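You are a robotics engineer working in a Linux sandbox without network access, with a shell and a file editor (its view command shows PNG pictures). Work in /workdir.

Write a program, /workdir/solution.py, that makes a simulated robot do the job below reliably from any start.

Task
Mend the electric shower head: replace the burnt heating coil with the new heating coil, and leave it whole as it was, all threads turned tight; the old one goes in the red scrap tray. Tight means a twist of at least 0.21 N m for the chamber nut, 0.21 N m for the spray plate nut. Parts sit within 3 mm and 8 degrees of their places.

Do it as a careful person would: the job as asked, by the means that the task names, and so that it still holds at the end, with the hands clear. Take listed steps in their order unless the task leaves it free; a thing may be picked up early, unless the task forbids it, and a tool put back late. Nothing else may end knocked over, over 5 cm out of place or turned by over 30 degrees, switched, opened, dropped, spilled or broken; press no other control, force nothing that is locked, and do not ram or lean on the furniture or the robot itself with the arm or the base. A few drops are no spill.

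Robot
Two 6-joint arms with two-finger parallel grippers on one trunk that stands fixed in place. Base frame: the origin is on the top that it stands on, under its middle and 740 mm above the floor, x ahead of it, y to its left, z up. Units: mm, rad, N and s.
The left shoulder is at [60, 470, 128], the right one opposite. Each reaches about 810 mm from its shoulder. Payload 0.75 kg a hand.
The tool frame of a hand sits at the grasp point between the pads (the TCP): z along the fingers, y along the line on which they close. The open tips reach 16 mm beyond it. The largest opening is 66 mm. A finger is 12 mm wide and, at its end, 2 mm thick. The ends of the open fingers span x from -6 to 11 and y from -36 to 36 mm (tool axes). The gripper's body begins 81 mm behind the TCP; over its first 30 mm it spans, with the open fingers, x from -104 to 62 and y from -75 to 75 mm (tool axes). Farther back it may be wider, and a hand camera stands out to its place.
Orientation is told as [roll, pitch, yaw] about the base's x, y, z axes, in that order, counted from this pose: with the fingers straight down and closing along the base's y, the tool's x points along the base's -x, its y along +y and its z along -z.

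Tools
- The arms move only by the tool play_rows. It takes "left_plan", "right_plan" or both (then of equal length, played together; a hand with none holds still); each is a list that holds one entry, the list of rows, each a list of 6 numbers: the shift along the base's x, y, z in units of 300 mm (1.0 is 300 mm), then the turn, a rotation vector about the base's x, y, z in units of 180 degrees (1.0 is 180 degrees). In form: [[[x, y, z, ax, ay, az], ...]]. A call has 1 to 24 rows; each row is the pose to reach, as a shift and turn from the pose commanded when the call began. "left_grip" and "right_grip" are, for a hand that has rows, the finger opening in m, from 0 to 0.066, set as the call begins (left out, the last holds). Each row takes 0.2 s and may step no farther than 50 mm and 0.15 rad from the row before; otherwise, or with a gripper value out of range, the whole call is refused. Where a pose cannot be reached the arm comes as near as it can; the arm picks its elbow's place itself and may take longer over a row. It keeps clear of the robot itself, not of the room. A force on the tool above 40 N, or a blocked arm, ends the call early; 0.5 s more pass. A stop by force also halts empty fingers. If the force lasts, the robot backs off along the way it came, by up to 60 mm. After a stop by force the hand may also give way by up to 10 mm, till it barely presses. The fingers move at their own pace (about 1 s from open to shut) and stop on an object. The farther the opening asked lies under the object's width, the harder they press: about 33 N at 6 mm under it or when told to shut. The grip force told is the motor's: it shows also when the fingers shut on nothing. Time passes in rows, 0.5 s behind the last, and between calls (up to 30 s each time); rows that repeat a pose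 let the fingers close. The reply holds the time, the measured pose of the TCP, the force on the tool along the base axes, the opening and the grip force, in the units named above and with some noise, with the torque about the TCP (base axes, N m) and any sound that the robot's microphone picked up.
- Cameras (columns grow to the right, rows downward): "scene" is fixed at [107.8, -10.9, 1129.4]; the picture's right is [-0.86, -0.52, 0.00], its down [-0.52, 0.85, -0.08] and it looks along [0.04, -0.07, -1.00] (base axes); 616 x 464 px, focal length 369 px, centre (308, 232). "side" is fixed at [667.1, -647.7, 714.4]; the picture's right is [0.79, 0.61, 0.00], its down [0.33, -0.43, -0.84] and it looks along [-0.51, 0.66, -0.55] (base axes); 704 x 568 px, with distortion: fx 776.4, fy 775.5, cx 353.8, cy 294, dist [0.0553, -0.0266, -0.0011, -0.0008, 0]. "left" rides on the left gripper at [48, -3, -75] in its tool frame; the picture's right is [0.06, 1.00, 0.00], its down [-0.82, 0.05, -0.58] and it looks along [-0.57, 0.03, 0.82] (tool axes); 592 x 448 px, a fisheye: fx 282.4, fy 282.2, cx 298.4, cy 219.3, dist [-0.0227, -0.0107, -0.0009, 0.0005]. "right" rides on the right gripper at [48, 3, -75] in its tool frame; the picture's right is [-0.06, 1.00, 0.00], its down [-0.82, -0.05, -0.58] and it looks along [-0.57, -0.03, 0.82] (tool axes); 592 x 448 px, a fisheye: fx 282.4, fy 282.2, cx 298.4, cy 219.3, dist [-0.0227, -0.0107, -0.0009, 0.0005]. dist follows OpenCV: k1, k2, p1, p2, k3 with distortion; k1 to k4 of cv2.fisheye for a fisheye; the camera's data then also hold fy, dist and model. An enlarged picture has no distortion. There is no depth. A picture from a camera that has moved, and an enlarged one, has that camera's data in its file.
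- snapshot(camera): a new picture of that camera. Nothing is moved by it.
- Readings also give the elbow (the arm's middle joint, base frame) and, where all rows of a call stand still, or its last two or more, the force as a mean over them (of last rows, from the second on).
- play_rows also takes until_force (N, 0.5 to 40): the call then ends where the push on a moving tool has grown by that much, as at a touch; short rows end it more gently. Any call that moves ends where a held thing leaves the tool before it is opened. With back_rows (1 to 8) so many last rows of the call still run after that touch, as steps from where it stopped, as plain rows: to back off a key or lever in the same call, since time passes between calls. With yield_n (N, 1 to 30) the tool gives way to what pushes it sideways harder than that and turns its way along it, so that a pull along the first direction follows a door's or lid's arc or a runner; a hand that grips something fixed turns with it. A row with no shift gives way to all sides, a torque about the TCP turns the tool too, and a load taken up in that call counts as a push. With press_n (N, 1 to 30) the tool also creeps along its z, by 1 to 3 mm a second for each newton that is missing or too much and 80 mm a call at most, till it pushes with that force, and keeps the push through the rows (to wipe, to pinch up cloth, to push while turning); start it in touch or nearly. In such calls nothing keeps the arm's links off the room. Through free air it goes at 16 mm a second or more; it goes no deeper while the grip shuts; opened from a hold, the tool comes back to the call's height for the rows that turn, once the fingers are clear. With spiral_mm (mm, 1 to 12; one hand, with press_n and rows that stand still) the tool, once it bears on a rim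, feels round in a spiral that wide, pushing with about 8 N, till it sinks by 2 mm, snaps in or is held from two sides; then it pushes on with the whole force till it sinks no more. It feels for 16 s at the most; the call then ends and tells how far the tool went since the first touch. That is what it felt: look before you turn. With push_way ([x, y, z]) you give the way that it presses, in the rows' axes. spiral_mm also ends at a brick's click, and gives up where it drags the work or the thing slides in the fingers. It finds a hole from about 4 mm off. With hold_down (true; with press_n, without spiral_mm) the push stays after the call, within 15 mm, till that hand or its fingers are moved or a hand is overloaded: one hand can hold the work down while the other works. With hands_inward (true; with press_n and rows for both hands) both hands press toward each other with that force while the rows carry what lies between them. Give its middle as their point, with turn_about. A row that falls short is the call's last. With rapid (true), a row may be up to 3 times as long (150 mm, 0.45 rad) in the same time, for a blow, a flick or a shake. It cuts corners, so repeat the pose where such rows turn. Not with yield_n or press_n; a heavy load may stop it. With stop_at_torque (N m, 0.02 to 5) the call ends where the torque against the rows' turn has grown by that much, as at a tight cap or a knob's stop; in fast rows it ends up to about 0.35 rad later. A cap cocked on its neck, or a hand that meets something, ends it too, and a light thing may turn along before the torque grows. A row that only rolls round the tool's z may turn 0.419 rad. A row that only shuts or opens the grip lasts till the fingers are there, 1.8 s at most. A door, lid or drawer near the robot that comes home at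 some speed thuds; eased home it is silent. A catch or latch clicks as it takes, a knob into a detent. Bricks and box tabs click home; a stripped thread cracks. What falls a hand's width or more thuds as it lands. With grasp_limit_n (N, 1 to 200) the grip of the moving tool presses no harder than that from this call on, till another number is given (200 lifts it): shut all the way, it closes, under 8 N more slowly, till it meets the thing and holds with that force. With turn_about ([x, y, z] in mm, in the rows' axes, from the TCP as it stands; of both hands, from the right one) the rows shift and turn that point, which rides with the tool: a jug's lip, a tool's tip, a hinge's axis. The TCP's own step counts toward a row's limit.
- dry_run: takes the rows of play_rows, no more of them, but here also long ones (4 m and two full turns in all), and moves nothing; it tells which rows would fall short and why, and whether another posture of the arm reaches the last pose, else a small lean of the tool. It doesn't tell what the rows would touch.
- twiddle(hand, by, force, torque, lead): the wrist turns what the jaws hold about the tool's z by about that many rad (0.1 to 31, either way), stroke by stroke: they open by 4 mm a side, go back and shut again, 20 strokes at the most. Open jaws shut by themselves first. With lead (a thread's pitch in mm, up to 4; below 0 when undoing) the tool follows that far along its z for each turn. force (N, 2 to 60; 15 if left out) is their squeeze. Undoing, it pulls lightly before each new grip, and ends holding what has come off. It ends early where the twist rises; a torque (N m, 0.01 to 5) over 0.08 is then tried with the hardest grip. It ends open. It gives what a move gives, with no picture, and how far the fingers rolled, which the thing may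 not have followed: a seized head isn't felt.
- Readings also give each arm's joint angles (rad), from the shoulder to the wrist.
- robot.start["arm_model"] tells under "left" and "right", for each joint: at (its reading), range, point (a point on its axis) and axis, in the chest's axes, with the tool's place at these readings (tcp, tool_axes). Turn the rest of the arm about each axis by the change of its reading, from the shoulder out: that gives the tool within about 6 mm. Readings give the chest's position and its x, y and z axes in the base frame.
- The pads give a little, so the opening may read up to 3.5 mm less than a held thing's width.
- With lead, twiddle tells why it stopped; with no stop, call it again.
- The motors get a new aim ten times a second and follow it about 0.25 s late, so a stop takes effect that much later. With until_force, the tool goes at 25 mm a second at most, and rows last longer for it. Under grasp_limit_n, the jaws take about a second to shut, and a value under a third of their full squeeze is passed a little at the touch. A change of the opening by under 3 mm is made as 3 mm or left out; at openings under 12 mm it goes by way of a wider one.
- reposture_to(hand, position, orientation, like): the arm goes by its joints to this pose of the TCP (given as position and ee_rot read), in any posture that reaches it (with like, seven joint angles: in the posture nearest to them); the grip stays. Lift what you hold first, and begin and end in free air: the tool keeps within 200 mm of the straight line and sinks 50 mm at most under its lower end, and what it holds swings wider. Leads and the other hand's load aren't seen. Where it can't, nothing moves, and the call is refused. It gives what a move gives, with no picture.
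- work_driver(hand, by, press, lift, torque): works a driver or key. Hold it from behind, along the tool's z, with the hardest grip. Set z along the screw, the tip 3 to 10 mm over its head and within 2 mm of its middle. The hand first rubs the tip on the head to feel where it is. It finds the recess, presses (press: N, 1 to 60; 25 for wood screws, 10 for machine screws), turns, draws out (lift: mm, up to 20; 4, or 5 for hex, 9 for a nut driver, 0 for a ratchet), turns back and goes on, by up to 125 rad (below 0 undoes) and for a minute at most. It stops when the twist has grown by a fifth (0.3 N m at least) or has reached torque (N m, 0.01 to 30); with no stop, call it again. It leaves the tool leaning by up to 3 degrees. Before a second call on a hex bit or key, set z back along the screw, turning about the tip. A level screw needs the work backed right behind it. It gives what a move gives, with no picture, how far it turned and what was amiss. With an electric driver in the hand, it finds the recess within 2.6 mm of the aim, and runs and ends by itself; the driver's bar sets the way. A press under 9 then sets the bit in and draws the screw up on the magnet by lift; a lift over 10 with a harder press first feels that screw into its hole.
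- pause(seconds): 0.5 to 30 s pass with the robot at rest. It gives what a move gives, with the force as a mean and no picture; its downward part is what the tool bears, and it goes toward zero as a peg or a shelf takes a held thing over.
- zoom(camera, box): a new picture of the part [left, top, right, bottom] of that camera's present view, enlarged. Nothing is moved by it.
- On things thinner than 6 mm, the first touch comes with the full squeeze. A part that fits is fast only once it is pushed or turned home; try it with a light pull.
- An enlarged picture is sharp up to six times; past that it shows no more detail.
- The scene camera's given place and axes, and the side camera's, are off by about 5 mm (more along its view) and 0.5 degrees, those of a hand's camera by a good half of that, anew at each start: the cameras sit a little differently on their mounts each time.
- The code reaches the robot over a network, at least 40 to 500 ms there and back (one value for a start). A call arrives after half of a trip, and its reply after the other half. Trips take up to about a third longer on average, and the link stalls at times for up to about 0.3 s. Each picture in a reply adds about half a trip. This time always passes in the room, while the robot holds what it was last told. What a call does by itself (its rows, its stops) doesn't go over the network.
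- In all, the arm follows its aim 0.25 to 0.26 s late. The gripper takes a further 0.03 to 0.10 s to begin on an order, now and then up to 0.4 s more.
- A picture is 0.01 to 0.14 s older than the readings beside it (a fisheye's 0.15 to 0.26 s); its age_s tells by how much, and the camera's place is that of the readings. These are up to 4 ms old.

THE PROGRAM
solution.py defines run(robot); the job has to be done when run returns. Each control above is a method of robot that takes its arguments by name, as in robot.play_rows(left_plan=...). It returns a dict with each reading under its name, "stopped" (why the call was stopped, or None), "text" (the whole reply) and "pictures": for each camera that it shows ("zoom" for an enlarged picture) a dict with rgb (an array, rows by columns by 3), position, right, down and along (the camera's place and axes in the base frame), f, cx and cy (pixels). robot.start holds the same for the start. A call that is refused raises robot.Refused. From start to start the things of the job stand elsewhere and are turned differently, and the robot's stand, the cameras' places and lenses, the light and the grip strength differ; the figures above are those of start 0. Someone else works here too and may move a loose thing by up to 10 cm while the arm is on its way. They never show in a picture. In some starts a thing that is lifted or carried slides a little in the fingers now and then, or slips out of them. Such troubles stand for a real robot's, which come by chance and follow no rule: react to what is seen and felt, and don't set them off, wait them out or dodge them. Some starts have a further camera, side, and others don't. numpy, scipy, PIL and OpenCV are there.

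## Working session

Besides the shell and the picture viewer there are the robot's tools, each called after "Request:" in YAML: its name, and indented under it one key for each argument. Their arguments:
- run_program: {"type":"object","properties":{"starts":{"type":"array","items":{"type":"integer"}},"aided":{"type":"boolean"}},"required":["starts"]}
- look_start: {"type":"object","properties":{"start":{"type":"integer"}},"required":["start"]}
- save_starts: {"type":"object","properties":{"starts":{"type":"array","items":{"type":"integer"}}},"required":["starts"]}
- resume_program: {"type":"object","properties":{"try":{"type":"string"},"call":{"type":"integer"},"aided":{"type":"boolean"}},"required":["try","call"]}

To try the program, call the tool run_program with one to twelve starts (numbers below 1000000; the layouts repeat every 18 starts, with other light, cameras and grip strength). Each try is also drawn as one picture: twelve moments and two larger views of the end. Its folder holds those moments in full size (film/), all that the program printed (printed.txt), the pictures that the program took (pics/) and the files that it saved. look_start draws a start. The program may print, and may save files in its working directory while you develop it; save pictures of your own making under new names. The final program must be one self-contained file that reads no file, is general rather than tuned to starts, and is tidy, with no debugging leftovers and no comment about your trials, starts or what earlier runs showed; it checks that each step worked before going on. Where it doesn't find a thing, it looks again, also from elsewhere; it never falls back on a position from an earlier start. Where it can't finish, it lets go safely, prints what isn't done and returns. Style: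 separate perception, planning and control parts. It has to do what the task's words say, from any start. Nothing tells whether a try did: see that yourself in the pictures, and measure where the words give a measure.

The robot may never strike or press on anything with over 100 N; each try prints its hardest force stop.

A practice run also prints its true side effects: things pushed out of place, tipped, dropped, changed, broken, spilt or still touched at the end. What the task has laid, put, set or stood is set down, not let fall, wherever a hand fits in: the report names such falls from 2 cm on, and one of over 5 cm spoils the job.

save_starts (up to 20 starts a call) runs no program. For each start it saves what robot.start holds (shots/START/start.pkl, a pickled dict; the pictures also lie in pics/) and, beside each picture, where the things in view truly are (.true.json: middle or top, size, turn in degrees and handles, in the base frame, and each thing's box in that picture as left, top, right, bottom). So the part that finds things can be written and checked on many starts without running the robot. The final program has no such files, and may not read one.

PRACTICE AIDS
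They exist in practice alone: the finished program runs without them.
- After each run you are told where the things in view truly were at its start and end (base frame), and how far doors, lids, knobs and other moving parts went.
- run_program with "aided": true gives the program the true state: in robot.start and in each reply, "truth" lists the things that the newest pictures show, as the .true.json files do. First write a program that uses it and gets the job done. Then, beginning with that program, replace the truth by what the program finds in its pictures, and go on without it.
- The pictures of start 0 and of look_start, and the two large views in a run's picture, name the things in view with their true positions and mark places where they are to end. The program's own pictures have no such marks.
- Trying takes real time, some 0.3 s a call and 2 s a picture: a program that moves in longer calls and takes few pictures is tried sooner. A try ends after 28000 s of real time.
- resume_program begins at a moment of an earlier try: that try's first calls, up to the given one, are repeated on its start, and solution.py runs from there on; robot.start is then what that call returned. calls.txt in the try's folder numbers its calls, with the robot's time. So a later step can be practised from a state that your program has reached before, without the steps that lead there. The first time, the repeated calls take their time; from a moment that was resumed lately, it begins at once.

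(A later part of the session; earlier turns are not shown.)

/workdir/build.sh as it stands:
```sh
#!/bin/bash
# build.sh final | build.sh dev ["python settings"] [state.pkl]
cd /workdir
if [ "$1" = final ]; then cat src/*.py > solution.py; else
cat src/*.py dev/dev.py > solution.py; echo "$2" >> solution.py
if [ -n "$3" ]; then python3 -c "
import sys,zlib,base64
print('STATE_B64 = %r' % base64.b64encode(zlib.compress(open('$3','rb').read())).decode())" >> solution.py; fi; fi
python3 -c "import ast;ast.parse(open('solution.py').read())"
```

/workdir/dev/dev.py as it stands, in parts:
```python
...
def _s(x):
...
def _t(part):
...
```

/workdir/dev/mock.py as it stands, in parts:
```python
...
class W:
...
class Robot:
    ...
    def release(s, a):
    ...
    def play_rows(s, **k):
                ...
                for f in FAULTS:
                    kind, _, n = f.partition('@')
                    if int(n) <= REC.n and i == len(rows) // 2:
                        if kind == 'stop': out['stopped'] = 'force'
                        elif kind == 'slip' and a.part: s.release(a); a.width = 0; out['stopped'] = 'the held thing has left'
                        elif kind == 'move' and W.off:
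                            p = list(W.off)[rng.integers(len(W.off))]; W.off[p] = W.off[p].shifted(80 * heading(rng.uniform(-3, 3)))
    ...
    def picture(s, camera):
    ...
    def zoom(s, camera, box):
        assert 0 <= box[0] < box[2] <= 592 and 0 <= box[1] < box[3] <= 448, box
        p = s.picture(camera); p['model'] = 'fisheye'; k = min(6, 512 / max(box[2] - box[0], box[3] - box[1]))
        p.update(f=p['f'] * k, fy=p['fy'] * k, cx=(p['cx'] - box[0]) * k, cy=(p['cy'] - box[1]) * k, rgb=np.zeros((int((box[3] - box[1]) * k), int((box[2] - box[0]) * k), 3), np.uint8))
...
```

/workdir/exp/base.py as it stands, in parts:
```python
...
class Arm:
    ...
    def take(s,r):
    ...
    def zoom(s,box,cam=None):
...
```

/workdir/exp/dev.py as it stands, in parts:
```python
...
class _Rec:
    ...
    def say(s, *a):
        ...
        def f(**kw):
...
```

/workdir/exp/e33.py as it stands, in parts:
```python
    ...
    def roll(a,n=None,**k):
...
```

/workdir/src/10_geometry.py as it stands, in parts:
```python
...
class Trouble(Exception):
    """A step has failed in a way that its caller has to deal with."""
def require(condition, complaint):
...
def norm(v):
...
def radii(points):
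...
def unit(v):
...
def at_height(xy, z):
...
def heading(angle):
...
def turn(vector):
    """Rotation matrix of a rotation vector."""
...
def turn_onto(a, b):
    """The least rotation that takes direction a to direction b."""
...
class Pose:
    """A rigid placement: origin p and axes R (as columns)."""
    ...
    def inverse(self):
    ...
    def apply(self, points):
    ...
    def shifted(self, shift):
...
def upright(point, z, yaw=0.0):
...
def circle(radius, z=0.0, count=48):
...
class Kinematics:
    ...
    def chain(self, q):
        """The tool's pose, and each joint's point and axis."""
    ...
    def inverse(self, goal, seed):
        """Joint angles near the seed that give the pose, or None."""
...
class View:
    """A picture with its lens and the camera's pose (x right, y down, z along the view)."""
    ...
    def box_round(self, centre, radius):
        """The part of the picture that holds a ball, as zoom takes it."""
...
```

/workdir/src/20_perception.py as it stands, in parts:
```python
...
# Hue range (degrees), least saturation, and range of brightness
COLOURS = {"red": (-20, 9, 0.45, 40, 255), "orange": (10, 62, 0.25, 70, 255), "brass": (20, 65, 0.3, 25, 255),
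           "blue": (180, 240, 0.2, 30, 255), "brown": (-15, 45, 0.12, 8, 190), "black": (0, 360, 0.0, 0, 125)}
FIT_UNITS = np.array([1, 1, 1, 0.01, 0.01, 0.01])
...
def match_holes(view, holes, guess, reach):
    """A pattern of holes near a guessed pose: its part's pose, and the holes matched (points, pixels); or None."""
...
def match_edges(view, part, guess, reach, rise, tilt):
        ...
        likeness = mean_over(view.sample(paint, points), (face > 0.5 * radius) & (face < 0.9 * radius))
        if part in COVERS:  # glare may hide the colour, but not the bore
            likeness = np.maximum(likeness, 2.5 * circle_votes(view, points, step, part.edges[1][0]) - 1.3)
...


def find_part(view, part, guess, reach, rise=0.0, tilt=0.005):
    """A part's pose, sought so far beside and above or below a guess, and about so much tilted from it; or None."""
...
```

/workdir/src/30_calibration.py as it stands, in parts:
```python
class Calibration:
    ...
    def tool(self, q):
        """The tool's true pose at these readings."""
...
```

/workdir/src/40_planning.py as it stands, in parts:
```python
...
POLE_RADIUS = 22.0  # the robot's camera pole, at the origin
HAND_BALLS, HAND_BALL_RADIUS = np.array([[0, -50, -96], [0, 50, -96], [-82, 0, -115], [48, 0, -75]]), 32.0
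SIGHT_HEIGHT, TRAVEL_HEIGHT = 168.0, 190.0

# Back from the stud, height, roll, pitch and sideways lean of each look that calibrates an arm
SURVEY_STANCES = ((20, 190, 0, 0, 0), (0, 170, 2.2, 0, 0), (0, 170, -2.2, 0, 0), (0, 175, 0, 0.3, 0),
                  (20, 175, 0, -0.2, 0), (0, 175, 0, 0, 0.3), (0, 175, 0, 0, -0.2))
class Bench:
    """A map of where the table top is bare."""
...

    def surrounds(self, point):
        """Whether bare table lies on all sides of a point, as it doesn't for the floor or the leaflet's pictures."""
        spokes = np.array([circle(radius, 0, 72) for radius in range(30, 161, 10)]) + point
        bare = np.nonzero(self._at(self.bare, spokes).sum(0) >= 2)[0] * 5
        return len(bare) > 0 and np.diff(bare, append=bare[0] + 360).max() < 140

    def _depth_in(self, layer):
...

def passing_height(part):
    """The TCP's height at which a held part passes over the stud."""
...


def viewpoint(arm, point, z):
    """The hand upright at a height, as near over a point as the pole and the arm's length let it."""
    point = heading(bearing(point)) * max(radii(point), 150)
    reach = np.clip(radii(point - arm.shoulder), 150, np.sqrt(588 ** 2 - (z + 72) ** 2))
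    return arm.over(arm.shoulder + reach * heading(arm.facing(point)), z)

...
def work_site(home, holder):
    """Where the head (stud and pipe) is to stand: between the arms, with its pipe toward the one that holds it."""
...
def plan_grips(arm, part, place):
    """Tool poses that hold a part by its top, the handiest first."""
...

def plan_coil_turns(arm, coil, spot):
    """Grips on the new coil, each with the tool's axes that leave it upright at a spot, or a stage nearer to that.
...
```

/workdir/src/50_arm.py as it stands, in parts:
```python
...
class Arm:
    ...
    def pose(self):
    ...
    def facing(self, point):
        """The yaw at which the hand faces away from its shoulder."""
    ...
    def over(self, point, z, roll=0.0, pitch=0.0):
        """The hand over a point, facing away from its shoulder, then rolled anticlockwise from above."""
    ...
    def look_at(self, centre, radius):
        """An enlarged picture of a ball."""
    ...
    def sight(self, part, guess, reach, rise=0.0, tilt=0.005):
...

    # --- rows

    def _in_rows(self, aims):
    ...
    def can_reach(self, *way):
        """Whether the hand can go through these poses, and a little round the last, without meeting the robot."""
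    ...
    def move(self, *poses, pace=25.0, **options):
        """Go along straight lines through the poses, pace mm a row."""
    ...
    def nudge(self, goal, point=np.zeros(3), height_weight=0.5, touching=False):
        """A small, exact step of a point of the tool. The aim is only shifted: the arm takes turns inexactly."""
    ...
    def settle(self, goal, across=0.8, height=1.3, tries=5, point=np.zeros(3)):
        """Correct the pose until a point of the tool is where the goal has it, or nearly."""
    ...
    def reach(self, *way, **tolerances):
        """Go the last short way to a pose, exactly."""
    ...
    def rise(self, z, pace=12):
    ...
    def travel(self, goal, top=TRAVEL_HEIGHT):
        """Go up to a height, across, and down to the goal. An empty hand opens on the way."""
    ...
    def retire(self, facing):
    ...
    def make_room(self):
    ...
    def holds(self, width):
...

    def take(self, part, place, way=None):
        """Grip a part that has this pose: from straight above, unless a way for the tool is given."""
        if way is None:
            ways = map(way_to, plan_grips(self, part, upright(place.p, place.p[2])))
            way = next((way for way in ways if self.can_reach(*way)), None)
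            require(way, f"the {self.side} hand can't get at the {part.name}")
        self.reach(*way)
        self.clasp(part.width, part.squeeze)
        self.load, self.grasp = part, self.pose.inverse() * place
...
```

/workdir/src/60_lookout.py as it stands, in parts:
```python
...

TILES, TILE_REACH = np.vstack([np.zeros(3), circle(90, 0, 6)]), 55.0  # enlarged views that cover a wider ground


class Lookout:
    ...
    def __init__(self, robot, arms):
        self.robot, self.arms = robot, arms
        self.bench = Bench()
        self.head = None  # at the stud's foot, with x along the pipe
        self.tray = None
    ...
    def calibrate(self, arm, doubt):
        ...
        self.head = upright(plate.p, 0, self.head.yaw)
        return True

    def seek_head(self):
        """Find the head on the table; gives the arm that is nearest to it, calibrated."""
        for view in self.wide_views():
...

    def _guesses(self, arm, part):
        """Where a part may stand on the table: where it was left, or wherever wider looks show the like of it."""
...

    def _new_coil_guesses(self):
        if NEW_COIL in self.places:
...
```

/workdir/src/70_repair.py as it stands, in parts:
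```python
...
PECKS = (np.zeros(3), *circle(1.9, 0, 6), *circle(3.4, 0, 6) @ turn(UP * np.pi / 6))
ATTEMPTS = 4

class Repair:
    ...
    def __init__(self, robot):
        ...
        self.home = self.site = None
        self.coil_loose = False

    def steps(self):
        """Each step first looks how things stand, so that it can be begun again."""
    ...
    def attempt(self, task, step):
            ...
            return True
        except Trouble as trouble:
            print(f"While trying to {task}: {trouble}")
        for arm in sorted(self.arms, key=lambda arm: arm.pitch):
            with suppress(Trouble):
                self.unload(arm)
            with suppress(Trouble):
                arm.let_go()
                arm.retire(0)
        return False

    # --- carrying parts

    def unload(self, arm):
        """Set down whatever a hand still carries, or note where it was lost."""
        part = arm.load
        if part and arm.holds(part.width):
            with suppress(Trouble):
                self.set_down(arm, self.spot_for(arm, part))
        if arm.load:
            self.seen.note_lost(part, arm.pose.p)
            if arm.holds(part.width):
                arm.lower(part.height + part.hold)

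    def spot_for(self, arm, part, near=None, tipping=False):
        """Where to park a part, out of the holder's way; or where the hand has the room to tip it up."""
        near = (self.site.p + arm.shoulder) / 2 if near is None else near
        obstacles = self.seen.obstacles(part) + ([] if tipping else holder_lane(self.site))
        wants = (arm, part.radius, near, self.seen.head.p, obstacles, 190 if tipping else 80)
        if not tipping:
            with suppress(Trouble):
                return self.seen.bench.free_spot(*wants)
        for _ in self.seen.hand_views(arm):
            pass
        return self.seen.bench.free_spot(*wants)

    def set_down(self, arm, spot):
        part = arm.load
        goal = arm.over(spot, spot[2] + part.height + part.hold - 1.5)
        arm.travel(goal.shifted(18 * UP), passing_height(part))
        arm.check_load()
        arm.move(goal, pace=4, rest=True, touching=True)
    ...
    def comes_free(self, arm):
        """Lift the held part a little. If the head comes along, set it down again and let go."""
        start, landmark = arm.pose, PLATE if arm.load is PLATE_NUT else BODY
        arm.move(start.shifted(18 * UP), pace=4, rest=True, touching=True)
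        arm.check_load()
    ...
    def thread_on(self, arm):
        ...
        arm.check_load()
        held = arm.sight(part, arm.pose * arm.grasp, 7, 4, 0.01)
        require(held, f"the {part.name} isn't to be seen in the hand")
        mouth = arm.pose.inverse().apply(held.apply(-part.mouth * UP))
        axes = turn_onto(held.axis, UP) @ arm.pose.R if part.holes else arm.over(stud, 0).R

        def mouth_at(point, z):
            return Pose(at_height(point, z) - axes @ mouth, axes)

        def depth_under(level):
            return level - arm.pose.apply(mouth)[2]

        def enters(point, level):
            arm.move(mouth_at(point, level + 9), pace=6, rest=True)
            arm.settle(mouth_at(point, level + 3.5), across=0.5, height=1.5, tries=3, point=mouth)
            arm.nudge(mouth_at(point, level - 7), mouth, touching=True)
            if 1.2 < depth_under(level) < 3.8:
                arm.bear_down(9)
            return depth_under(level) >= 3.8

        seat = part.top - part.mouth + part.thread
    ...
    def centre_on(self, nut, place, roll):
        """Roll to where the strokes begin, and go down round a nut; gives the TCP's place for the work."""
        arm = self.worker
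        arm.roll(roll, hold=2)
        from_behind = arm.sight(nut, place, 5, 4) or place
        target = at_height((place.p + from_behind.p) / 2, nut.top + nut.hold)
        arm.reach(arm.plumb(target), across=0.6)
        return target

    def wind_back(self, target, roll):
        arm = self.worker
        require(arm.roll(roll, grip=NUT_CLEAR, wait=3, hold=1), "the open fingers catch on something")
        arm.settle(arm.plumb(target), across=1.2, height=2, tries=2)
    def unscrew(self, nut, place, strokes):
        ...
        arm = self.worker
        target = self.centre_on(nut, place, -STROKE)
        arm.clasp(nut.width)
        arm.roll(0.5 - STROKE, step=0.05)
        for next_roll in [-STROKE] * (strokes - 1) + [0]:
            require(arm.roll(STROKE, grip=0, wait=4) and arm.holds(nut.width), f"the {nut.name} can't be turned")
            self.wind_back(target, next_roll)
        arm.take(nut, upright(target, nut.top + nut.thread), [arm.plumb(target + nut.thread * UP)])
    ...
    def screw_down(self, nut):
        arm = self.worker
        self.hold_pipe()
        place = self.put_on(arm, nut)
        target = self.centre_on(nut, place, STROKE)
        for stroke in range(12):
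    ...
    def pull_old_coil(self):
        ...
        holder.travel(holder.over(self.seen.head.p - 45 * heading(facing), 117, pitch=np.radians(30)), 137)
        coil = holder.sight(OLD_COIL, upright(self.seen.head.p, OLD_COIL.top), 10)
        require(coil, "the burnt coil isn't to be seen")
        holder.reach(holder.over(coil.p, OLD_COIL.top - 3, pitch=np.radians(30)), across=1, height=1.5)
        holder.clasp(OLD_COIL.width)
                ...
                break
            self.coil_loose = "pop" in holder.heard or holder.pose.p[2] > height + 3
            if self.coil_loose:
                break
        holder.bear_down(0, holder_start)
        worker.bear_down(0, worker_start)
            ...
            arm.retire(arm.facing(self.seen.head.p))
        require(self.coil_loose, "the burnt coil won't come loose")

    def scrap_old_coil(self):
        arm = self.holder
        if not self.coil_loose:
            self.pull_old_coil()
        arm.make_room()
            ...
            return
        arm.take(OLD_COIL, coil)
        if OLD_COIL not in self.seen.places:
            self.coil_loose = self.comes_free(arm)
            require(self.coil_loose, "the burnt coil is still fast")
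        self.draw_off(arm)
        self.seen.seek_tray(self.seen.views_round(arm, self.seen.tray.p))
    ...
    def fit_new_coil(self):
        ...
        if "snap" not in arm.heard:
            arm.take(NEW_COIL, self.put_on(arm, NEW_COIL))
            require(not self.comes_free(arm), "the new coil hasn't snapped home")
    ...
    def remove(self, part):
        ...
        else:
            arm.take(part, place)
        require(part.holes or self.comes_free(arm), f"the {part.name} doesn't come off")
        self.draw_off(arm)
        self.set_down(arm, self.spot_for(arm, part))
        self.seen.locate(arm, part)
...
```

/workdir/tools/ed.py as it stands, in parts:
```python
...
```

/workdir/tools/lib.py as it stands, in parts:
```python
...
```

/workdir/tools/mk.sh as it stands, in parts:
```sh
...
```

View /workdir/v/a.png

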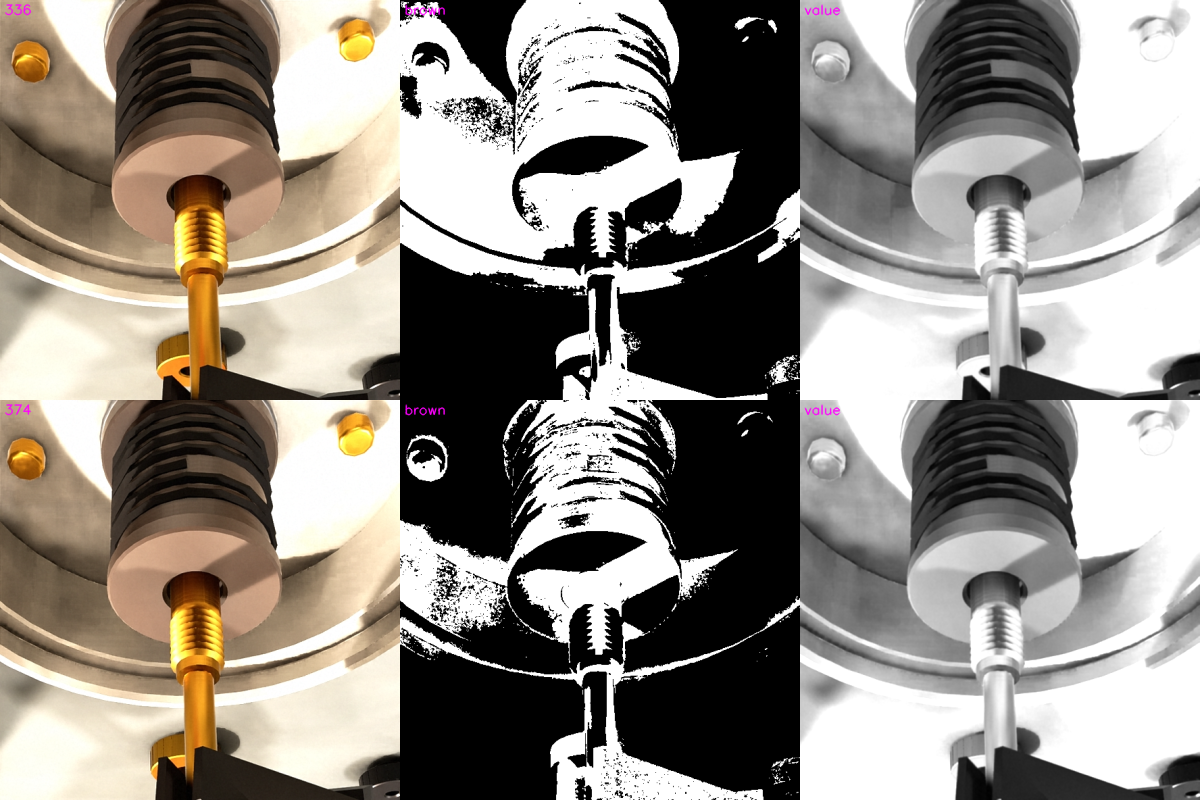

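```bash
cd /workdir; cat > /tmp/edit1.py <<'EOF'
exec(open('/workdir/tools/ed.py').read())
# perception
sub('P', '''"brown": (-15, 45, 0.12, 8, 190)''', '''"brown": (-15, 45, 0.12, 8, 235)''')
sub('P', '''"orange": (10, 62, 0.25, 70, 255)''', '''"orange": (10, 64, 0.25, 70, 255)''')
sub('P', '''        if part in COVERS:  # glare''', '''        if len(part.edges) > 1:  # glare''')

# planning
sub('N', '''HAND_BALLS, HAND_BALL_RADIUS = np.array([[0, -50, -96], [0, 50, -96], [-82, 0, -115], [48, 0, -75]]), 32.0
''', '''HAND_BALLS, HAND_BALL_RADIUS = np.array([[0, -50, -96], [0, 50, -96], [-82, 0, -115], [48, 0, -75]]), 32.0
HAND_UNDERSIDE = np.array([*product((-30, 30), np.linspace(-75, 75, 7), [-81]), *product((-112, -85), (-25, 0, 25), [-96]),
                           *product([60], (-14, 14), [-63]), *product([0], (-38, 38), [16]), *product([0], (-60, 60), [-45])])
HEAD_DRUMS = ((BODY.radius, 105), (PLATE.width / 2, PLATE_NUT.top))  # radius and top of what may stand on the stud
''')
sub('N', '''    def surrounds(self, point):
        """Whether bare table lies on all sides of a point, as it doesn't for the floor or the leaflet's pictures."""
        spokes = np.array([circle(radius, 0, 72) for radius in range(30, 161, 10)]) + point
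        bare = np.nonzero(self._at(self.bare, spokes).sum(0) >= 2)[0] * 5
        return len(bare) > 0 and np.diff(bare, append=bare[0] + 360).max() < 140
''', '''    def _widest_gap(self, point, distance):
        """The widest sector round a point, in degrees, that has no bare table within a distance."""
        spokes = np.array([circle(radius, 0, 72) for radius in range(30, distance + 1, 10)]) + point
        bare = np.nonzero(self._at(self.bare, spokes).sum(0) >= 2)[0] * 5
        return np.diff(bare, append=bare[0] + 360).max() if len(bare) else 360

    def surrounds(self, point):
        """Whether bare table lies on all sides of a point, as it doesn't for the floor or the leaflet's pictures."""
        return self._widest_gap(point, 160) < 140

    def bears(self, point):
        """Whether a point is on the table, be it at its very edge."""
        return self.surrounds(point) or self._widest_gap(point, 60) < 215
''')
sub('N', '''def passing_height(part):''', '''def head_gap(tool, stud):
    points = tool.apply(HAND_UNDERSIDE)
    return min(np.maximum(radii(points - stud) - radius, points[:, 2] - top).min() for radius, top in HEAD_DRUMS)


def passing_height(part):''')
sub('N', '''np.sqrt(588 ** 2 - (z + 72) ** 2))''', '''np.sqrt(588 ** 2 - (max(z, TRAVEL_HEIGHT) + 72) ** 2))''')
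sub('N', '''def plan_coil_turns(''', '''def plan_grips_beside(arm, part, place, stud):
    """Tool poses that hold a part on the table and keep off the head: straight ones, then ones that lean away."""
    for lean, grip in product((0, 0.15, 0.3), plan_grips(arm, part, place)):
        hinge = grip.R[:, 1] * np.sign(grip.R[:, 1] @ np.cross(UP, place.p - stud))
        leaning = Pose(grip.p, turn(lean * hinge) @ grip.R)
        if head_gap(leaning, stud) > 3:
            yield leaning


def plan_coil_turns(''')

# arm
sub('A', '''    # --- rows
''', '''    def sight_load(self):
        """Note how the held part sits in the fingers; tells whether it was seen."""
        held = self.sight(self.load, self.pose * self.grasp, 7, 4, 0.01)
        if held:
            self.grasp = self.pose.inverse() * held
        return bool(held)

    # --- rows
''')
sub('A', '''    def take(self, part, place, way=None):
        """Grip a part that has this pose: from straight above, unless a way for the tool is given."""
        if way is None:
            ways = map(way_to, plan_grips(self, part, upright(place.p, place.p[2])))
            way = next((way for way in ways if self.can_reach(*way)), None)
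            require(way, f"the {self.side} hand can't get at the {part.name}")
        self.reach(*way)
''', '''    def take(self, part, place, way):
        """Go a way of tool poses, and grip a part that has this pose."""
        self.reach(*way)
''')

# lookout
sub('L', '''TILES, TILE_REACH = np.vstack([np.zeros(3), circle(90, 0, 6)]), 55.0  # enlarged views that cover a wider ground

''', '''TILES, TILE_REACH = np.vstack([np.zeros(3), circle(90, 0, 6)]), 55.0  # small grounds that make up a wider one
WIDE_TILES = 7 ** 0.5 * TILES @ turn(UP * 0.333)  # and such wider ones that make up the table


class Missing(Trouble):
    """A part isn't where it was left, nor near there."""

    def __init__(self, part):
        super().__init__(f"the {part.name} isn't to be seen")
        self.part = part

''')
a=open('/workdir/src/60_lookout.py').read()
i,j=a.index('    def _guesses(self, arm, part):'),a.index('    def _new_coil_guesses')
a=a[:i]+'''    def _on_table(self, part, sightings):
        """Those sightings that are on the table, and not of another part."""
        others = [place for other, place in self.places.items() if other is not part]
        return [found for found in filter(None, sightings)
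                if self.bench.bears(found.p) and all(radii(found.p - place.p) > 25 for place in others)]

    def _scan_by_hand(self, arm, part, point):
        """What looks like a part round a point, to a hand's camera."""
        arm.travel(viewpoint(arm, point + 40 * heading(arm.facing(point)), 200))
        return self._on_table(part, [arm.sight(part, upright(tile, part.height), TILE_REACH, 4)
                                     for tile in point + TILES])

    def _scan_from_above(self, part, point):
        """What looks like a part round a point, to the scene camera."""
        box = self.scene.box_round(point, 150 + part.radius)
        view = View(self.robot.zoom(camera="scene", box=box)["pictures"]["zoom"])
        return self._on_table(part, [find_part(view, part, upright(tile, part.height), TILE_REACH)
                                     for tile in point + TILES])

    def _confirm(self, arm, part, guess):
        """Look closely at where a part may stand; gives its pose, or None. Two views have to agree on a new place."""
        self.hover(arm, guess.p, max(85, guess.p[2] + part.hold + 45))
        expected, radius = [self.places[part]] if part in self.places else [], part.radius + 26
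        for view in chain([arm.look_at(guess.p, radius)], self._rolled_views(arm, guess.p, radius)):
            found = find_part(view, part, upright(guess.p, guess.p[2]), 18, 4)
            if found and radii(found.p - self.head.p) > BODY.radius:
                if any(norm(found.p - place.p) < 6 for place in expected):
                    self.places[part] = found
                    return found
                expected.append(found)
        return None

    def _guesses_near(self, arm, part):
        if part in self.places:
            yield self.places[part]
        for guess in self._scan_by_hand(arm, part, self.places.get(part, self.head).p):
            if self.nearest_arm(guess.p) is arm:
                yield guess

    def sight_on_table(self, arm, part):
        """The pose of a part that stands upright off the head, where it was left or near there; or None."""
        return next(filter(None, (self._confirm(arm, part, guess) for guess in self._guesses_near(arm, part))), None)

    def locate(self, arm, part):
        """The pose of a part, on the stud or off it; it is sought first where it was left."""
        searches = [self.sight_on_stud, self.sight_on_table]
        for search in reversed(searches) if part in self.places else searches:
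            found = search(arm, part)
            if found:
                return found
        raise Missing(part)

    def _guesses_anywhere(self, part):
        yield from [guess for point in self.head.p + WIDE_TILES for guess in self._scan_from_above(part, point)]
        for point in filter(self.bench.surrounds, self.places.get(part, self.head).p + circle(150, 0, 5)):
            arm = self.nearest_arm(point)
            arm.make_room()
            yield from self._scan_by_hand(arm, part, point)

    def search_table(self, part):
        """Seek a part all over the table, with both hands free; gives the arm that is over it."""
        for guess in self._guesses_anywhere(part):
            arm = self.nearest_arm(guess.p)
            arm.make_room()
            with suppress(Trouble):
                if self._confirm(arm, part, guess):
                    return arm
        raise Missing(part)

'''+a[j:]
open('/workdir/src/60_lookout.py','w').write(a)
sub('L', '''        self.bench = Bench()
        self.head = None''', '''        self.scene, self.bench = View(robot.start["pictures"]["scene"]), Bench()
        self.head = None''')

# repair
sub('R', 'ATTEMPTS = 4', 'ATTEMPTS = 7')
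sub('R', '''        self.coil_loose = False

''', '''        self.fast = {PLATE_NUT, CHAMBER_NUT, OLD_COIL}  # the parts that are known not to lift off as they are

''')
sub('R', '''        except Trouble as trouble:
            print(f"While trying to {task}: {trouble}")
        for arm in sorted(self.arms, key=lambda arm: arm.pitch):
            with suppress(Trouble):
                self.unload(arm)
            with suppress(Trouble):
                arm.let_go()
                arm.retire(0)
        return False

    # --- carrying parts

''', '''        except Trouble as trouble:
            print(f"While trying to {task}: {trouble}")
            self.clear_hands()
            if isinstance(trouble, Missing):
                self.attempt(f"fetch the {trouble.part.name}", partial(self.fetch, trouble.part))
        return False

    def clear_hands(self):
        for arm in sorted(self.arms, key=lambda arm: arm.pitch):
            with suppress(Trouble):
                self.unload(arm)
            with suppress(Trouble):
                arm.let_go()
                arm.retire(0)

    # --- carrying parts

    def hand_for(self, part):
        """The worker, with the head held for it; or the holder, set free, if a part has got to its side."""
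        if part in self.seen.places and self.seen.nearest_arm(self.seen.places[part].p) is self.holder:
            self.holder.make_room()
            self.worker.make_room()
            return self.holder
        self.hold_pipe()
        return self.worker

    def pick_up(self, arm, part, place):
        """Grip a part by its top, on the stud or on the table."""
        level = upright(place.p, place.p[2])
        if part in self.seen.places:
            grips = plan_grips_beside(arm, part, level, self.seen.head.p)
        else:
            grips = plan_grips(arm, part, level)
        way = next((way for way in map(way_to, grips) if arm.can_reach(*way)), None)
        require(way, f"the {arm.side} hand can't get at the {part.name}")
        arm.take(part, place, way)

    def fetch(self, part):
        """Find a part that has strayed, and park it anew."""
        arm = self.seen.search_table(part)
        self.pick_up(arm, part, self.seen.places[part])
        self.draw_off(arm)
        self.set_down(arm, self.spot_for(arm, part))
        arm.retire(0)

''')
sub('L', '''                if self._confirm(arm, part, guess):
                    return arm
        raise Missing(part)''', '''                if self._confirm(arm, part, guess):
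                    return arm
        raise Trouble("it is nowhere to be seen")''')
sub('R', '''        """Lift the held part a little. If the head comes along, set it down again and let go."""
        start, landmark = arm.pose, PLATE if arm.load is PLATE_NUT else BODY
''', '''        """Lift the held part a little. If the head comes along, set it down again and let go."""
        start, landmark = arm.pose, PLATE if arm.load is PLATE_NUT else BODY
''')
sub('R', '''            return True
        arm.move(start, pace=4, rest=True, touching=True)
''', '''            return True
        self.fast.add(arm.load)
        arm.move(start, pace=4, rest=True, touching=True)
''')
sub('R', '''        held = arm.sight(part, arm.pose * arm.grasp, 7, 4, 0.01)
        require(held, f"the {part.name} isn't to be seen in the hand")
        mouth = arm.pose.inverse().apply(held.apply(-part.mouth * UP))
        axes = turn_onto(held.axis, UP) @ arm.pose.R if part.holes else arm.over(stud, 0).R

        def mouth_at(point, z):
            return Pose(at_height(point, z) - axes @ mouth, axes)

        def depth_under(level):
            return level - arm.pose.apply(mouth)[2]

        def enters(point, level):
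            arm.move(mouth_at(point, level + 9), pace=6, rest=True)
            arm.settle(mouth_at(point, level + 3.5), across=0.5, height=1.5, tries=3, point=mouth)
            arm.nudge(mouth_at(point, level - 7), mouth, touching=True)
            if 1.2 < depth_under(level) < 3.8:
                arm.bear_down(9)
            return depth_under(level) >= 3.8
''', '''        require(arm.sight_load(), f"the {part.name} isn't to be seen in the hand")
        axes = turn_onto((arm.pose * arm.grasp).axis, UP) @ arm.pose.R if part.holes else arm.over(stud, 0).R

        def mouth():
            return arm.grasp.apply(-part.mouth * UP)

        def mouth_at(point, z):
            return Pose(at_height(point, z) - axes @ mouth(), axes)

        def depth_under(level):
            return level - arm.pose.apply(mouth())[2]

        def enters(point, level):
            arm.move(mouth_at(point, level + 9), pace=6, rest=True)
            arm.settle(mouth_at(point, level + 3.5), across=0.5, height=1.5, tries=3, point=mouth())
            arm.nudge(mouth_at(point, level - 7), mouth(), touching=True)
            if 1.2 < depth_under(level) < 4.6:  # the arm gives under a push, and the part may give in the fingers
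                arm.bear_down(9)
                arm.bear_down(0)
                if level == STUD_TIP:
                    arm.sight_load()
            return depth_under(level) >= 4
''')
sub('R', '''        target = self.centre_on(nut, place, -STROKE)
        arm.clasp(nut.width)
        arm.roll(0.5 - STROKE, step=0.05)
''', '''        target = self.centre_on(nut, place, -STROKE)
        arm.clasp(nut.width)
        self.fast.remove(nut)
        arm.roll(0.5 - STROKE, step=0.05)
''')
sub('R', '''        coil = holder.sight(OLD_COIL, upright(self.seen.head.p, OLD_COIL.top), 10)
        require(coil, "the burnt coil isn't to be seen")
''', '''        on_stud = upright(self.seen.head.p, OLD_COIL.top)
        coil = holder.sight(OLD_COIL, on_stud, 10) or on_stud
''')
sub('R', '''            self.coil_loose = "pop" in holder.heard or holder.pose.p[2] > height + 3
            if self.coil_loose:
                break
''', '''            if "pop" in holder.heard or holder.pose.p[2] > height + 3:
                self.fast.remove(OLD_COIL)
                break
''')
sub('R', '''        require(self.coil_loose, "the burnt coil won't come loose")''', '''        require(OLD_COIL not in self.fast, "the burnt coil won't come loose")''')
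sub('R', '''        if not self.coil_loose:
            self.pull_old_coil()''', '''        if OLD_COIL in self.fast:
            self.pull_old_coil()''')
sub('R', '''        arm.take(OLD_COIL, coil)
        if OLD_COIL not in self.seen.places:
            self.coil_loose = self.comes_free(arm)
            require(self.coil_loose, "the burnt coil is still fast")
''', '''        self.pick_up(arm, OLD_COIL, coil)
        require(OLD_COIL in self.seen.places or self.comes_free(arm), "the burnt coil is still fast")
''')
sub('R', '''            arm.take(NEW_COIL, self.put_on(arm, NEW_COIL))''', '''            self.pick_up(arm, NEW_COIL, self.put_on(arm, NEW_COIL))''')
sub('R', '''        arm = self.worker
        self.hold_pipe()
        place = self.seen.locate(arm, part)
        if part in self.seen.places:
            return
        if part.thread:
            self.unscrew(part, place, int(np.ceil((part.thread + 0.6) * np.pi / STROKE)))
        else:
            arm.take(part, place)
''', '''        arm = self.hand_for(part)
        place = self.seen.locate(arm, part)
        if part in self.seen.places:
            return
        if part.thread and part in self.fast:
            self.unscrew(part, place, int(np.ceil((part.thread + 0.6) * np.pi / STROKE)))
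        else:
            self.pick_up(arm, part, place)
''')
sub('R', '''            arm.take(part, place)
            arm.rise(arm.pose.p[2] + 20, pace=6)
            self.thread_on(arm)
''', '''            self.pick_up(arm, part, place)
            arm.rise(arm.pose.p[2] + 20, pace=6)
            if arm.pitch < 0.1:
                self.thread_on(arm)
            else:
                self.set_down(arm, self.spot_for(arm, part))
''')
sub('R', '''        self.hold_pipe()
        self.put_on(self.worker, part)
''', '''        self.put_on(self.hand_for(part), part)
''')
EOF
python3 /tmp/edit1.py && awk 'length>120{print FILENAME": "FNR}' src/*.py; grep -n "\.take(" src/*.py; grep -n "def restore" -A22 dev/dev.py | cut -c1-200
```

```text
src/40_planning.py: 10
src/40_planning.py: 11
src/70_repair.py:85:        arm.take(part, place, way)
src/70_repair.py:253:        arm.take(nut, upright(target, nut.top + nut.thread), [arm.plumb(target + nut.thread * UP)])
src/70_repair.py:318:        arm.take(NEW_COIL, coil, [grip])
127:def restore():
128-    REC.n, truth, obj = _U(_io.BytesIO(_zl.decompress(_b64.b64decode(STATE_B64)))).load()
129-    REC.truth = {**truth, **REC.truth}
130-    return obj
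131-def run(robot):
132-    global say, REC
133-    REC = _Rec(robot); say = REC.say
134-    try:
135-        repair = restore() if STATE_B64 else Repair(REC)
136-        def logged(index, task, step):
137-            def f():
138-                REC.task = task; say('=====', index, task); del STACK[:]
139-                try: step()
140-                except Trouble as e: say('##### TROUBLE', e); raise
141-                stash('step%d' % (index + 1), repair)
142-            return task, f
143-        steps = [logged(i, *s) for i, s in enumerate(repair.steps())][FIRST:LAST]
144-        repair.carry_out(([logged(97, 'pre', lambda: PRE(repair))] if PRE else []) + steps + ([logged(98, 'extra', lambda: EXTRA(repair))] if EXTRA else []))
145-        say('end cpu %.0f' % _time.process_time())
146-    except Exception:
147-        say(_tb.format_exc()[-1500:]); print(_tb.format_exc().strip().split('\n')[-1])
148-    finally:
149-        REC.dump()
```

```bash
cd /workdir; cat > /tmp/edit2.py <<'EOF'
exec(open('/workdir/tools/ed.py').read())
sub('N','''HAND_UNDERSIDE = np.array([*product((-30, 30), np.linspace(-75, 75, 7), [-81]), *product((-112, -85), (-25, 0, 25), [-96]),
                           *product([60], (-14, 14), [-63]), *product([0], (-38, 38), [16]), *product([0], (-60, 60), [-45])])
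''','''HAND_UNDERSIDE = np.array([*product((-30, 30), range(-75, 76, 25), [-81]), *product((-112, -85), (-25, 0, 25), [-96]),
                           (60, -14, -63), (60, 14, -63), (0, -60, -45), (0, 60, -45), (0, -38, 16), (0, 38, 16)])
''')
sub('N','''        leaning = Pose(grip.p, turn(lean * hinge) @ grip.R)
''','''        leaning = Pose(place.p, turn(lean * hinge)) * grip.shifted(-place.p)
''')
sub('R','''            if 1.2 < depth_under(level) < 4.6:  # the arm gives under a push, and the part may give in the fingers
                arm.bear_down(9)
                arm.bear_down(0)
                if level == STUD_TIP:
                    arm.sight_load()
            return depth_under(level) >= 4
''','''            if 1.2 < depth_under(level) < 4.6:
                arm.bear_down(9)
                if level == STUD_TIP:  # the arm and the grip give under a push, which mustn't pass for depth here
                    arm.bear_down(0)
                    arm.sight_load()
            return depth_under(level) >= 3.8
''')
sub('R','''            self.holder.make_room()
            self.worker.make_room()
''','''            self.clear_hands()
''')
sub('R','''        arm = self.worker
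        self.hold_pipe()
        place = self.put_on(arm, nut)
''','''        arm = self.worker
        if nut in self.seen.places:
            self.refit(nut)
        self.hold_pipe()
        place = self.put_on(arm, nut)
''')
sub('R','''            require(arm.roll(STROKE, grip=0, wait=4) and arm.holds(nut.width), f"the {nut.name} can't be turned")
''','''            require(arm.roll(STROKE, grip=0, wait=4), f"the {nut.name} can't be turned: {arm.stopped}")
            require(arm.holds(nut.width), f"the fingers have slid off the {nut.name}")
''')
M='/workdir/dev/mock.py'
sub(M,'''        assert 0 <= box[0] < box[2] <= 592 and 0 <= box[1] < box[3] <= 448, box
        p = s.picture(camera); p['model'] = 'fisheye'; k''','''        p = s.picture(camera); p.setdefault('fy', p['f'])
        assert 0 <= box[0] < box[2] <= p['rgb'].shape[1] and 0 <= box[1] < box[3] <= p['rgb'].shape[0], box
        k''')
sub(M,'''                    kind, _, n = f.partition('@')
''','''                    kind, _, n = f.partition('@'); n, *xy = n.split(',')
''')
sub(M,'''                        elif kind == 'move' and W.off:''','''                        elif kind == 'fling' and a.part and (len(xy) < 3 or xy[2] in a.part.name):
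                            p = a.part; s.release(a); a.width = 0; out['stopped'] = 'the held thing has left'; W.on.pop(p, None); W.off[p] = upright(W.head.p + [float(xy[0]), float(xy[1]), 0], p.height)
                        elif kind == 'move' and W.off:''')
EOF
python3 /tmp/edit2.py; awk 'length>120{print FILENAME": "FNR}' src/*.py; grep -n "_t(self.load)\|coil_loose" dev/dev.py src/*.py | cut -c1-80; tools/mk.sh 2 0 "2 fling@100,-220,150" "2 fling@100,20,-85" "4 fling@100,-30,82" "8 fling@500,60,-200" "0 slip@230" "5 slip@150 slip@260 slip@330"
```

```text
dev/dev.py:72:    if k.get('touching'): say('peck from', _s(before), 'to', _s(se
--- 2
The chamber nut is tight: 0.35 N m.
The spray plate nut is tight: 0.35 N m.
The shower head is mended.
2 calls 656 t 1318 home miss 1 on 6 off ['burnt coil'] tight [0.35, 0.35]
    {'hand-pole': (13, 14), 'hand-hand': (7, 467), 'hand-head': (8, 390)}
--- 0
The chamber nut is tight: 0.35 N m.
The spray plate nut is tight: 0.35 N m.
The shower head is mended.
0 calls 571 t 1139 home miss 1 on 6 off ['burnt coil'] tight [0.35, 0.35]
    {'hand-hand': (9, 404), 'hand-head': (7, 308)}
--- 2 fling@100,-220,150
While trying to stand the new coil ready: the right hand was stopped: the held thing has left
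The chamber nut is tight: 0.35 N m.
The spray plate nut is tight: 0.35 N m.
The shower head is mended.
2 calls 630 t 1297 home miss 1 on 6 off ['burnt coil'] tight [0.35, 0.35]
    {'hand-pole': (7, 333), 'hand-hand': (7, 441), 'hand-head': (10, 361)}
--- 2 fling@100,20,-85
While trying to stand the new coil ready: the right hand was stopped: the held thing has left
The chamber nut is tight: 0.35 N m.
The spray plate nut is tight: 0.35 N m.
The shower head is mended.
2 calls 638 t 1284 home miss 1 on 6 off ['burnt coil'] tight [0.35, 0.35]
    {'hand-pole': (13, 14), 'hand-hand': (7, 449), 'hand-head': (8, 372), 'tips-head': (10, 126)}
--- 4 fling@100,-30,82
While trying to take off the spray plate nut: the spray plate nut has slipped out
While trying to take off the spray plate nut: the spray plate nut isn't to be seen
The chamber nut is tight: 0.35 N m.
The spray plate nut is tight: 0.35 N m.
The shower head is mended.
4 calls 667 t 1349 home miss 1 on 6 off ['burnt coil'] tight [0.35, 0.35]
    {'hand-pole': (13, 78), 'hand-hand': (7, 477), 'hand-head': (8, 402), 'tips-head': (7, 195)}
--- 8 fling@500,60,-200
The chamber nut is tight: 0.35 N m.
While trying to put the spray plate nut back: the left hand was stopped: the held thing has left
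While trying to put the spray plate nut back: the spray plate nut isn't to be seen
The spray plate nut is tight: 0.35 N m.
The shower head is mended.
8 calls 689 t 1390 home miss 0 on 6 off ['burnt coil'] tight [0.35, 0.35]
    {'hand-pole': (12, 78), 'hand-hand': (9, 407), 'hand-head': (8, 331), 'tips-parked': (7, 556)}
--- 0 slip@230
While trying to put the burnt coil in the scrap tray: the left hand has missed its grip
The chamber nut is tight: 0.35 N m.
The spray plate nut is tight: 0.35 N m.
The shower head is mended.
0 calls 582 t 1164 home miss 0 on 6 off ['burnt coil'] tight [0.35, 0.35]
    {'hand-hand': (9, 415), 'hand-head': (7, 319)}
--- 5 slip@150 slip@260 slip@330
While trying to put the burnt coil in the scrap tray: the right hand has missed its grip
While trying to fit the new coil: the right hand has missed its grip
The chamber nut is tight: 0.35 N m.
The spray plate nut is tight: 0.35 N m.
The shower head is mended.
5 calls 644 t 1318 home miss 0 on 6 off ['burnt coil'] tight [0.35, 0.35]
    {'hand-hand': (7, 455), 'hand-head': (8, 379)}
```

```bash
cd /workdir; sed -i "s/if kind == 'stop': out/if kind == 'stop': out/; s/elif kind == 'fling' and a.part and/elif kind == 'fling' and a.part and 'grasp_limit_n' not in k and a.pose.p[2] > 60 and/" dev/mock.py; tools/mk.sh "4 fling@100,20,-80,nut" "4 fling@100,-220,150,nut" "3 fling@100,-80,10,nut" "3 fling@500,80,10,nut" "0 fling@150,-10,-150,chamber" "0 fling@150,30,125,bowl" "7 fling@400,-60,-130,plate" "5 fling@300,-30,-250,nut" 2>&1 | grep -v "is tight"
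```

```text
--- 4 fling@100,20,-80,nut
While trying to take off the spray plate nut: the spray plate nut has slipped out
While trying to take off the spray plate nut: the spray plate nut isn't to be seen
The shower head is mended.
4 calls 690 t 1412 home miss 1 on 6 off ['burnt coil'] tight [0.35, 0.35]
    {'hand-pole': (13, 78), 'hand-hand': (7, 477), 'hand-head': (8, 402), 'tips-parked': (10, 177), 'tips-head': (3, 194), 'load-parked': (13, 528)}
--- 4 fling@100,-220,150,nut
While trying to take off the spray plate nut: the spray plate nut has slipped out
While trying to take off the spray plate nut: the spray plate nut isn't to be seen
The shower head is mended.
4 calls 667 t 1353 home miss 1 on 6 off ['burnt coil'] tight [0.35, 0.35]
    {'hand-pole': (13, 78), 'hand-hand': (7, 477), 'hand-head': (8, 402)}
--- 3 fling@100,-80,10,nut
While trying to put the spray plate nut back: the left hand can't get at the spray plate nut
While trying to put the spray plate nut back: the left hand can't get at the spray plate nut
While trying to put the spray plate nut back: the left hand can't get at the spray plate nut
While trying to put the spray plate nut back: the left hand can't get at the spray plate nut
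Not done: put the spray plate nut back; tighten the spray plate nut; put the head back in its place
3 calls 672 t 1376 home miss 179 on 5 off ['spray plate nut', 'burnt coil'] tight [0.35]
    {'hand-pole': (13, 26), 'hand-hand': (7, 418), 'hand-head': (8, 342), 'load-parked': (12, 186)}
--- 3 fling@500,80,10,nut
The shower head is mended.
3 calls 575 t 1167 home miss 0 on 6 off ['burnt coil'] tight [0.35, 0.35]
    {'hand-pole': (13, 26), 'hand-hand': (7, 386), 'hand-head': (8, 309), 'load-parked': (14, 153)}
--- 0 fling@150,-10,-150,chamber
While trying to take off the chamber nut: the chamber nut has slipped out
While trying to take off the chamber nut: the chamber nut isn't to be seen
The shower head is mended.
0 calls 640 t 1278 home miss 0 on 6 off ['burnt coil'] tight [0.35, 0.35]
    {'hand-hand': (9, 474), 'hand-head': (7, 378), 'tips-parked': (-50, 239), 'load-parked': (-38, 240)}
--- 0 fling@150,30,125,bowl
While trying to take off the spreader bowl: the spreader bowl isn't to be seen
While trying to fetch the spreader bowl: there is no free spot on the table
The shower head is mended.
0 calls 712 t 1401 home miss 0 on 6 off ['burnt coil'] tight [0.35, 0.35]
    {'hand-hand': (9, 523), 'hand-head': (7, 427), 'hand-parked': (14, 154), 'tips-parked': (-19, 154)}
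--- 7 fling@400,-60,-130,plate
While trying to put the spray plate back: the right hand was stopped: the held thing has left
While trying to put the spray plate back: the spray plate isn't to be seen
The shower head is mended.
7 calls 670 t 1338 home miss 0 on 6 off ['burnt coil'] tight [0.35, 0.35]
    {'hand-hand': (9, 405), 'hand-head': (7, 309)}
--- 5 fling@300,-30,-250,nut
While trying to put the chamber nut back: the left hand was stopped: the held thing has left
While trying to put the chamber nut back: the chamber nut isn't to be seen
The shower head is mended.
5 calls 685 t 1380 home miss 1 on 6 off ['burnt coil'] tight [0.35, 0.35]
    {'hand-pole': (13, 399), 'hand-hand': (7, 497), 'hand-head': (8, 317)}
```

Request:
save_starts:
  starts: [46]

```text
shots/46: start.pkl, pics/000_scene.true.json, pics/000_right.true.json, pics/000_left.true.json, pics/000_side.true.json
```

```bash
cd /workdir; ls runs/033_start46/pics/*.png | sed 's/.*\///' | tr '\n' ' '; grep -n "STATE_B64" dev/dev.py | cut -c1-100; sed -n 5,8p dev/dev.py | cut -c1-120
```

```text
000_left.png 000_right.png 000_scene.png 000_side.png 006_scene.png 007_scene.png 011_left.png 015_left.png 020_left.png 023_left.png 026_left.png 028_left.png 031_left.png 034_zoom.png 035_left.png 036_zoom.png 037_left.png 041_zoom.png 061_zoom.png 062_left.png 069_right.png 073_right.png 078_right.png 081_right.png 084_right.png 086_right.png 088_right.png 094_scene.png 100_zoom.png 102_zoom.png 107_zoom.png 108_right.png 122_zoom.png 124_zoom.png 168_left.png 177_zoom.png 182_zoom.png 197_zoom.png 201_zoom.png 217_zoom.png 221_zoom.png 223_zoom.png 273_zoom.png 274_right.png 284_zoom.png 287_zoom.png 307_zoom.png 308_right.png 319_zoom.png 321_zoom.png 359_left.png 373_zoom.png 374_right.png 384_zoom.png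 387_zoom.png 6:STATE_B64 = None
128:    REC.n, truth, obj = _U(_io.BytesIO(_zl.decompress(_b64.b64decode(STATE_B64)))).load()
135:        repair = restore() if STATE_B64 else Repair(REC)
np.set_printoptions(suppress=True, precision=1, linewidth=250)
STATE_B64 = None
FIRST, LAST, EXTRA, PRE = 0, 99, None, None
VIEWS = {}; STACK = []
```

```bash
cd /workdir; cat > /tmp/cal46.py <<'EOF'
exec(open('/workdir/tools/data.py').read())
import zlib, base64
S=pickle.load(open('shots/46/start.pkl','rb'))
class Rb: start=S
out={}
for side,nums,head,doubt in (('left',(11,15,20,23,26,28,31),(155,30),3),('right',(69,73,78,81,84,86,88),None,3)):
    a=Arm(Rb,side); sight=[]
    if head is None:
        v=View(load('runs/033_start46/pics/061_zoom.png')); L=out['arm']; 
        v2=View(load('runs/033_start46/pics/062_left.png'))
        q=L.kinematics.inverse(v2.pose*L.calibration.told_mount.inverse(),np.array([-1.3,-0.2,2,0,0.9,0])); v.pose=L.calibration.tool(q)*L.calibration.mount
        f=find_part(v,PLATE,upright([160,10],116),25); head=f.p[:2]; print('site',f.p)
    anchor=plate=upright(head,116)
    for n,st in zip(nums,SURVEY_STANCES):
        v=View(load(f'runs/033_start46/pics/{n:03d}_{side}.png'))
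        q=a.kinematics.inverse(v.pose*a.calibration.told_mount.inverse(),np.array([a.facing(plate.p),-0.2,2,0,0.9,st[2]]))
        v.pose=a.calibration.tool(q)*a.calibration.mount
        f=match_holes(v,PLATE.holes,plate,25 if sight else 50)
        anchor=anchor if sight else upright(anchor.p,116,f[0].yaw)
        sight.append((q,v,*f[1:])); plate,mis=a.calibration.fit(sight,anchor,doubt)
    print(side,plate.p,mis,a.calibration.errors); out[side]=a.calibration.errors.tolist(); out['arm']=a
del out['arm']
def plain(x): return json.loads(json.dumps(x,default=lambda o:np.asarray(o).tolist()))
start={'arm_model':plain(S['arm_model']),'chest position':plain(S['chest position']),'pictures':{k:plain({a:b for a,b in p.items() if a!='rgb'})|{'shape':list(p['rgb'].shape)} for k,p in S['pictures'].items()}}
open('/tmp/base46.py','w').write(f'''
_START={start!r}
_ERR={out!r}
for _p in _START['pictures'].values(): _p['rgb']=np.zeros(_p['shape'],np.uint8)
_ri=Repair.__init__
def _init46(self, robot):
    robot.start={{**robot.start, **_START}}
    _ri(self, robot)
    for a in self.arms: a.calibration.errors=np.array(_ERR[a.side])
    self.porter=self.worker; self.home=upright([155,30],0,np.radians(26)); self.site=work_site(self.home,self.holder)
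    s=self.seen; s.head=upright([151,17],0,np.radians(-99)); s.tray=upright([215,-277],0,np.radians(-86))
    s.places={{NEW_COIL:upright([41,-314],49),BOWL:upright([175,319],55),PLATE:upright([201,192],26),PLATE_NUT:upright([103,240],14)}}
    self.fast={{OLD_COIL}}
Repair.__init__=_init46
''')
EOF
python3 /tmp/cal46.py
cat > /tmp/set46.py <<'EOF'
FIRST, LAST = 0, 0
import builtins as _bi
def EXTRA(rep):
    global any, PECKS
    s=rep.seen; w=rep.worker
    w.let_go(); w.rise(170); rep.clear_hands(); s.scene_view()
    for k in range(3):
        for part in (PLATE, BOWL, NEW_COIL, PLATE_NUT)[k:k+1]:
            say('SCAN', part.name, _s(s._scan_from_above(part, s.places[part].p + [40, 30, 0])))
    s.sight_head(w)
    old=s.locate(w, PLATE_NUT); rep.pick_up(w, PLATE_NUT, old); rep.draw_off(w)
    goal=w.over(s.head.p+[48,-72,0], 18, pitch=0)
    goal=Pose(goal.p, turn(np.cross(UP,unit([48,-72,0]))*0.3)@goal.R)
    goal=w.over(s.head.p+[112,-45,0], 18)
    w.travel(goal.shifted(18*UP), 175); w.move(goal,pace=4,rest=True,touching=True); w.let_go(); w.rise(120); w.retire(0)
    say('STRAYED', _t(PLATE_NUT))
    rep.attempt('fetch', partial(rep.fetch, PLATE_NUT))
    PECKS=[np.array([x,y,0.]) for x,y in ((1.0,0),(0,1.3),(-1.6,0),(0,-1.9),(2.2,0),(0,2.5),(-2.9,0),(0,0))]
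    def any(it):
        if getattr(it,'gi_code',None) is None or 'enters' not in it.gi_code.co_names+it.gi_code.co_freevars: return _bi.any(it)
        res=[]
        for r in it:
            a=next(a for a in rep.arms if a.load); a.look_at(a.pose.p, 30); res.append(r)
            say('ENTERS', r, 'depth %.1f' % (128-(a.pose*a.grasp).apply(-14*UP)[2]), _t(PLATE_NUT), _t(BODY))
        return res[-1]
    rep.attempt('refit', partial(rep.refit, PLATE_NUT))
    any=_bi.any
EOF
./build.sh dev "$(cat /tmp/base46.py /tmp/set46.py)"
```

```text
left [155.71  29.32 116.  ] 0.14092400410806158 [-0.02  0.01 -0.01  0.02 -0.04 -0.   -0.49  0.47 -1.04  0.   -0.   -0.    2.59  1.84 -1.76]
site [155.62  15.08 116.16]
right [154.92  15.64 116.  ] 0.29193109886343876 [-0.04 -0.   -0.    0.02  0.09  0.03  0.49 -0.39 -2.62  0.    0.01 -0.    2.53  1.93 -4.91]
```

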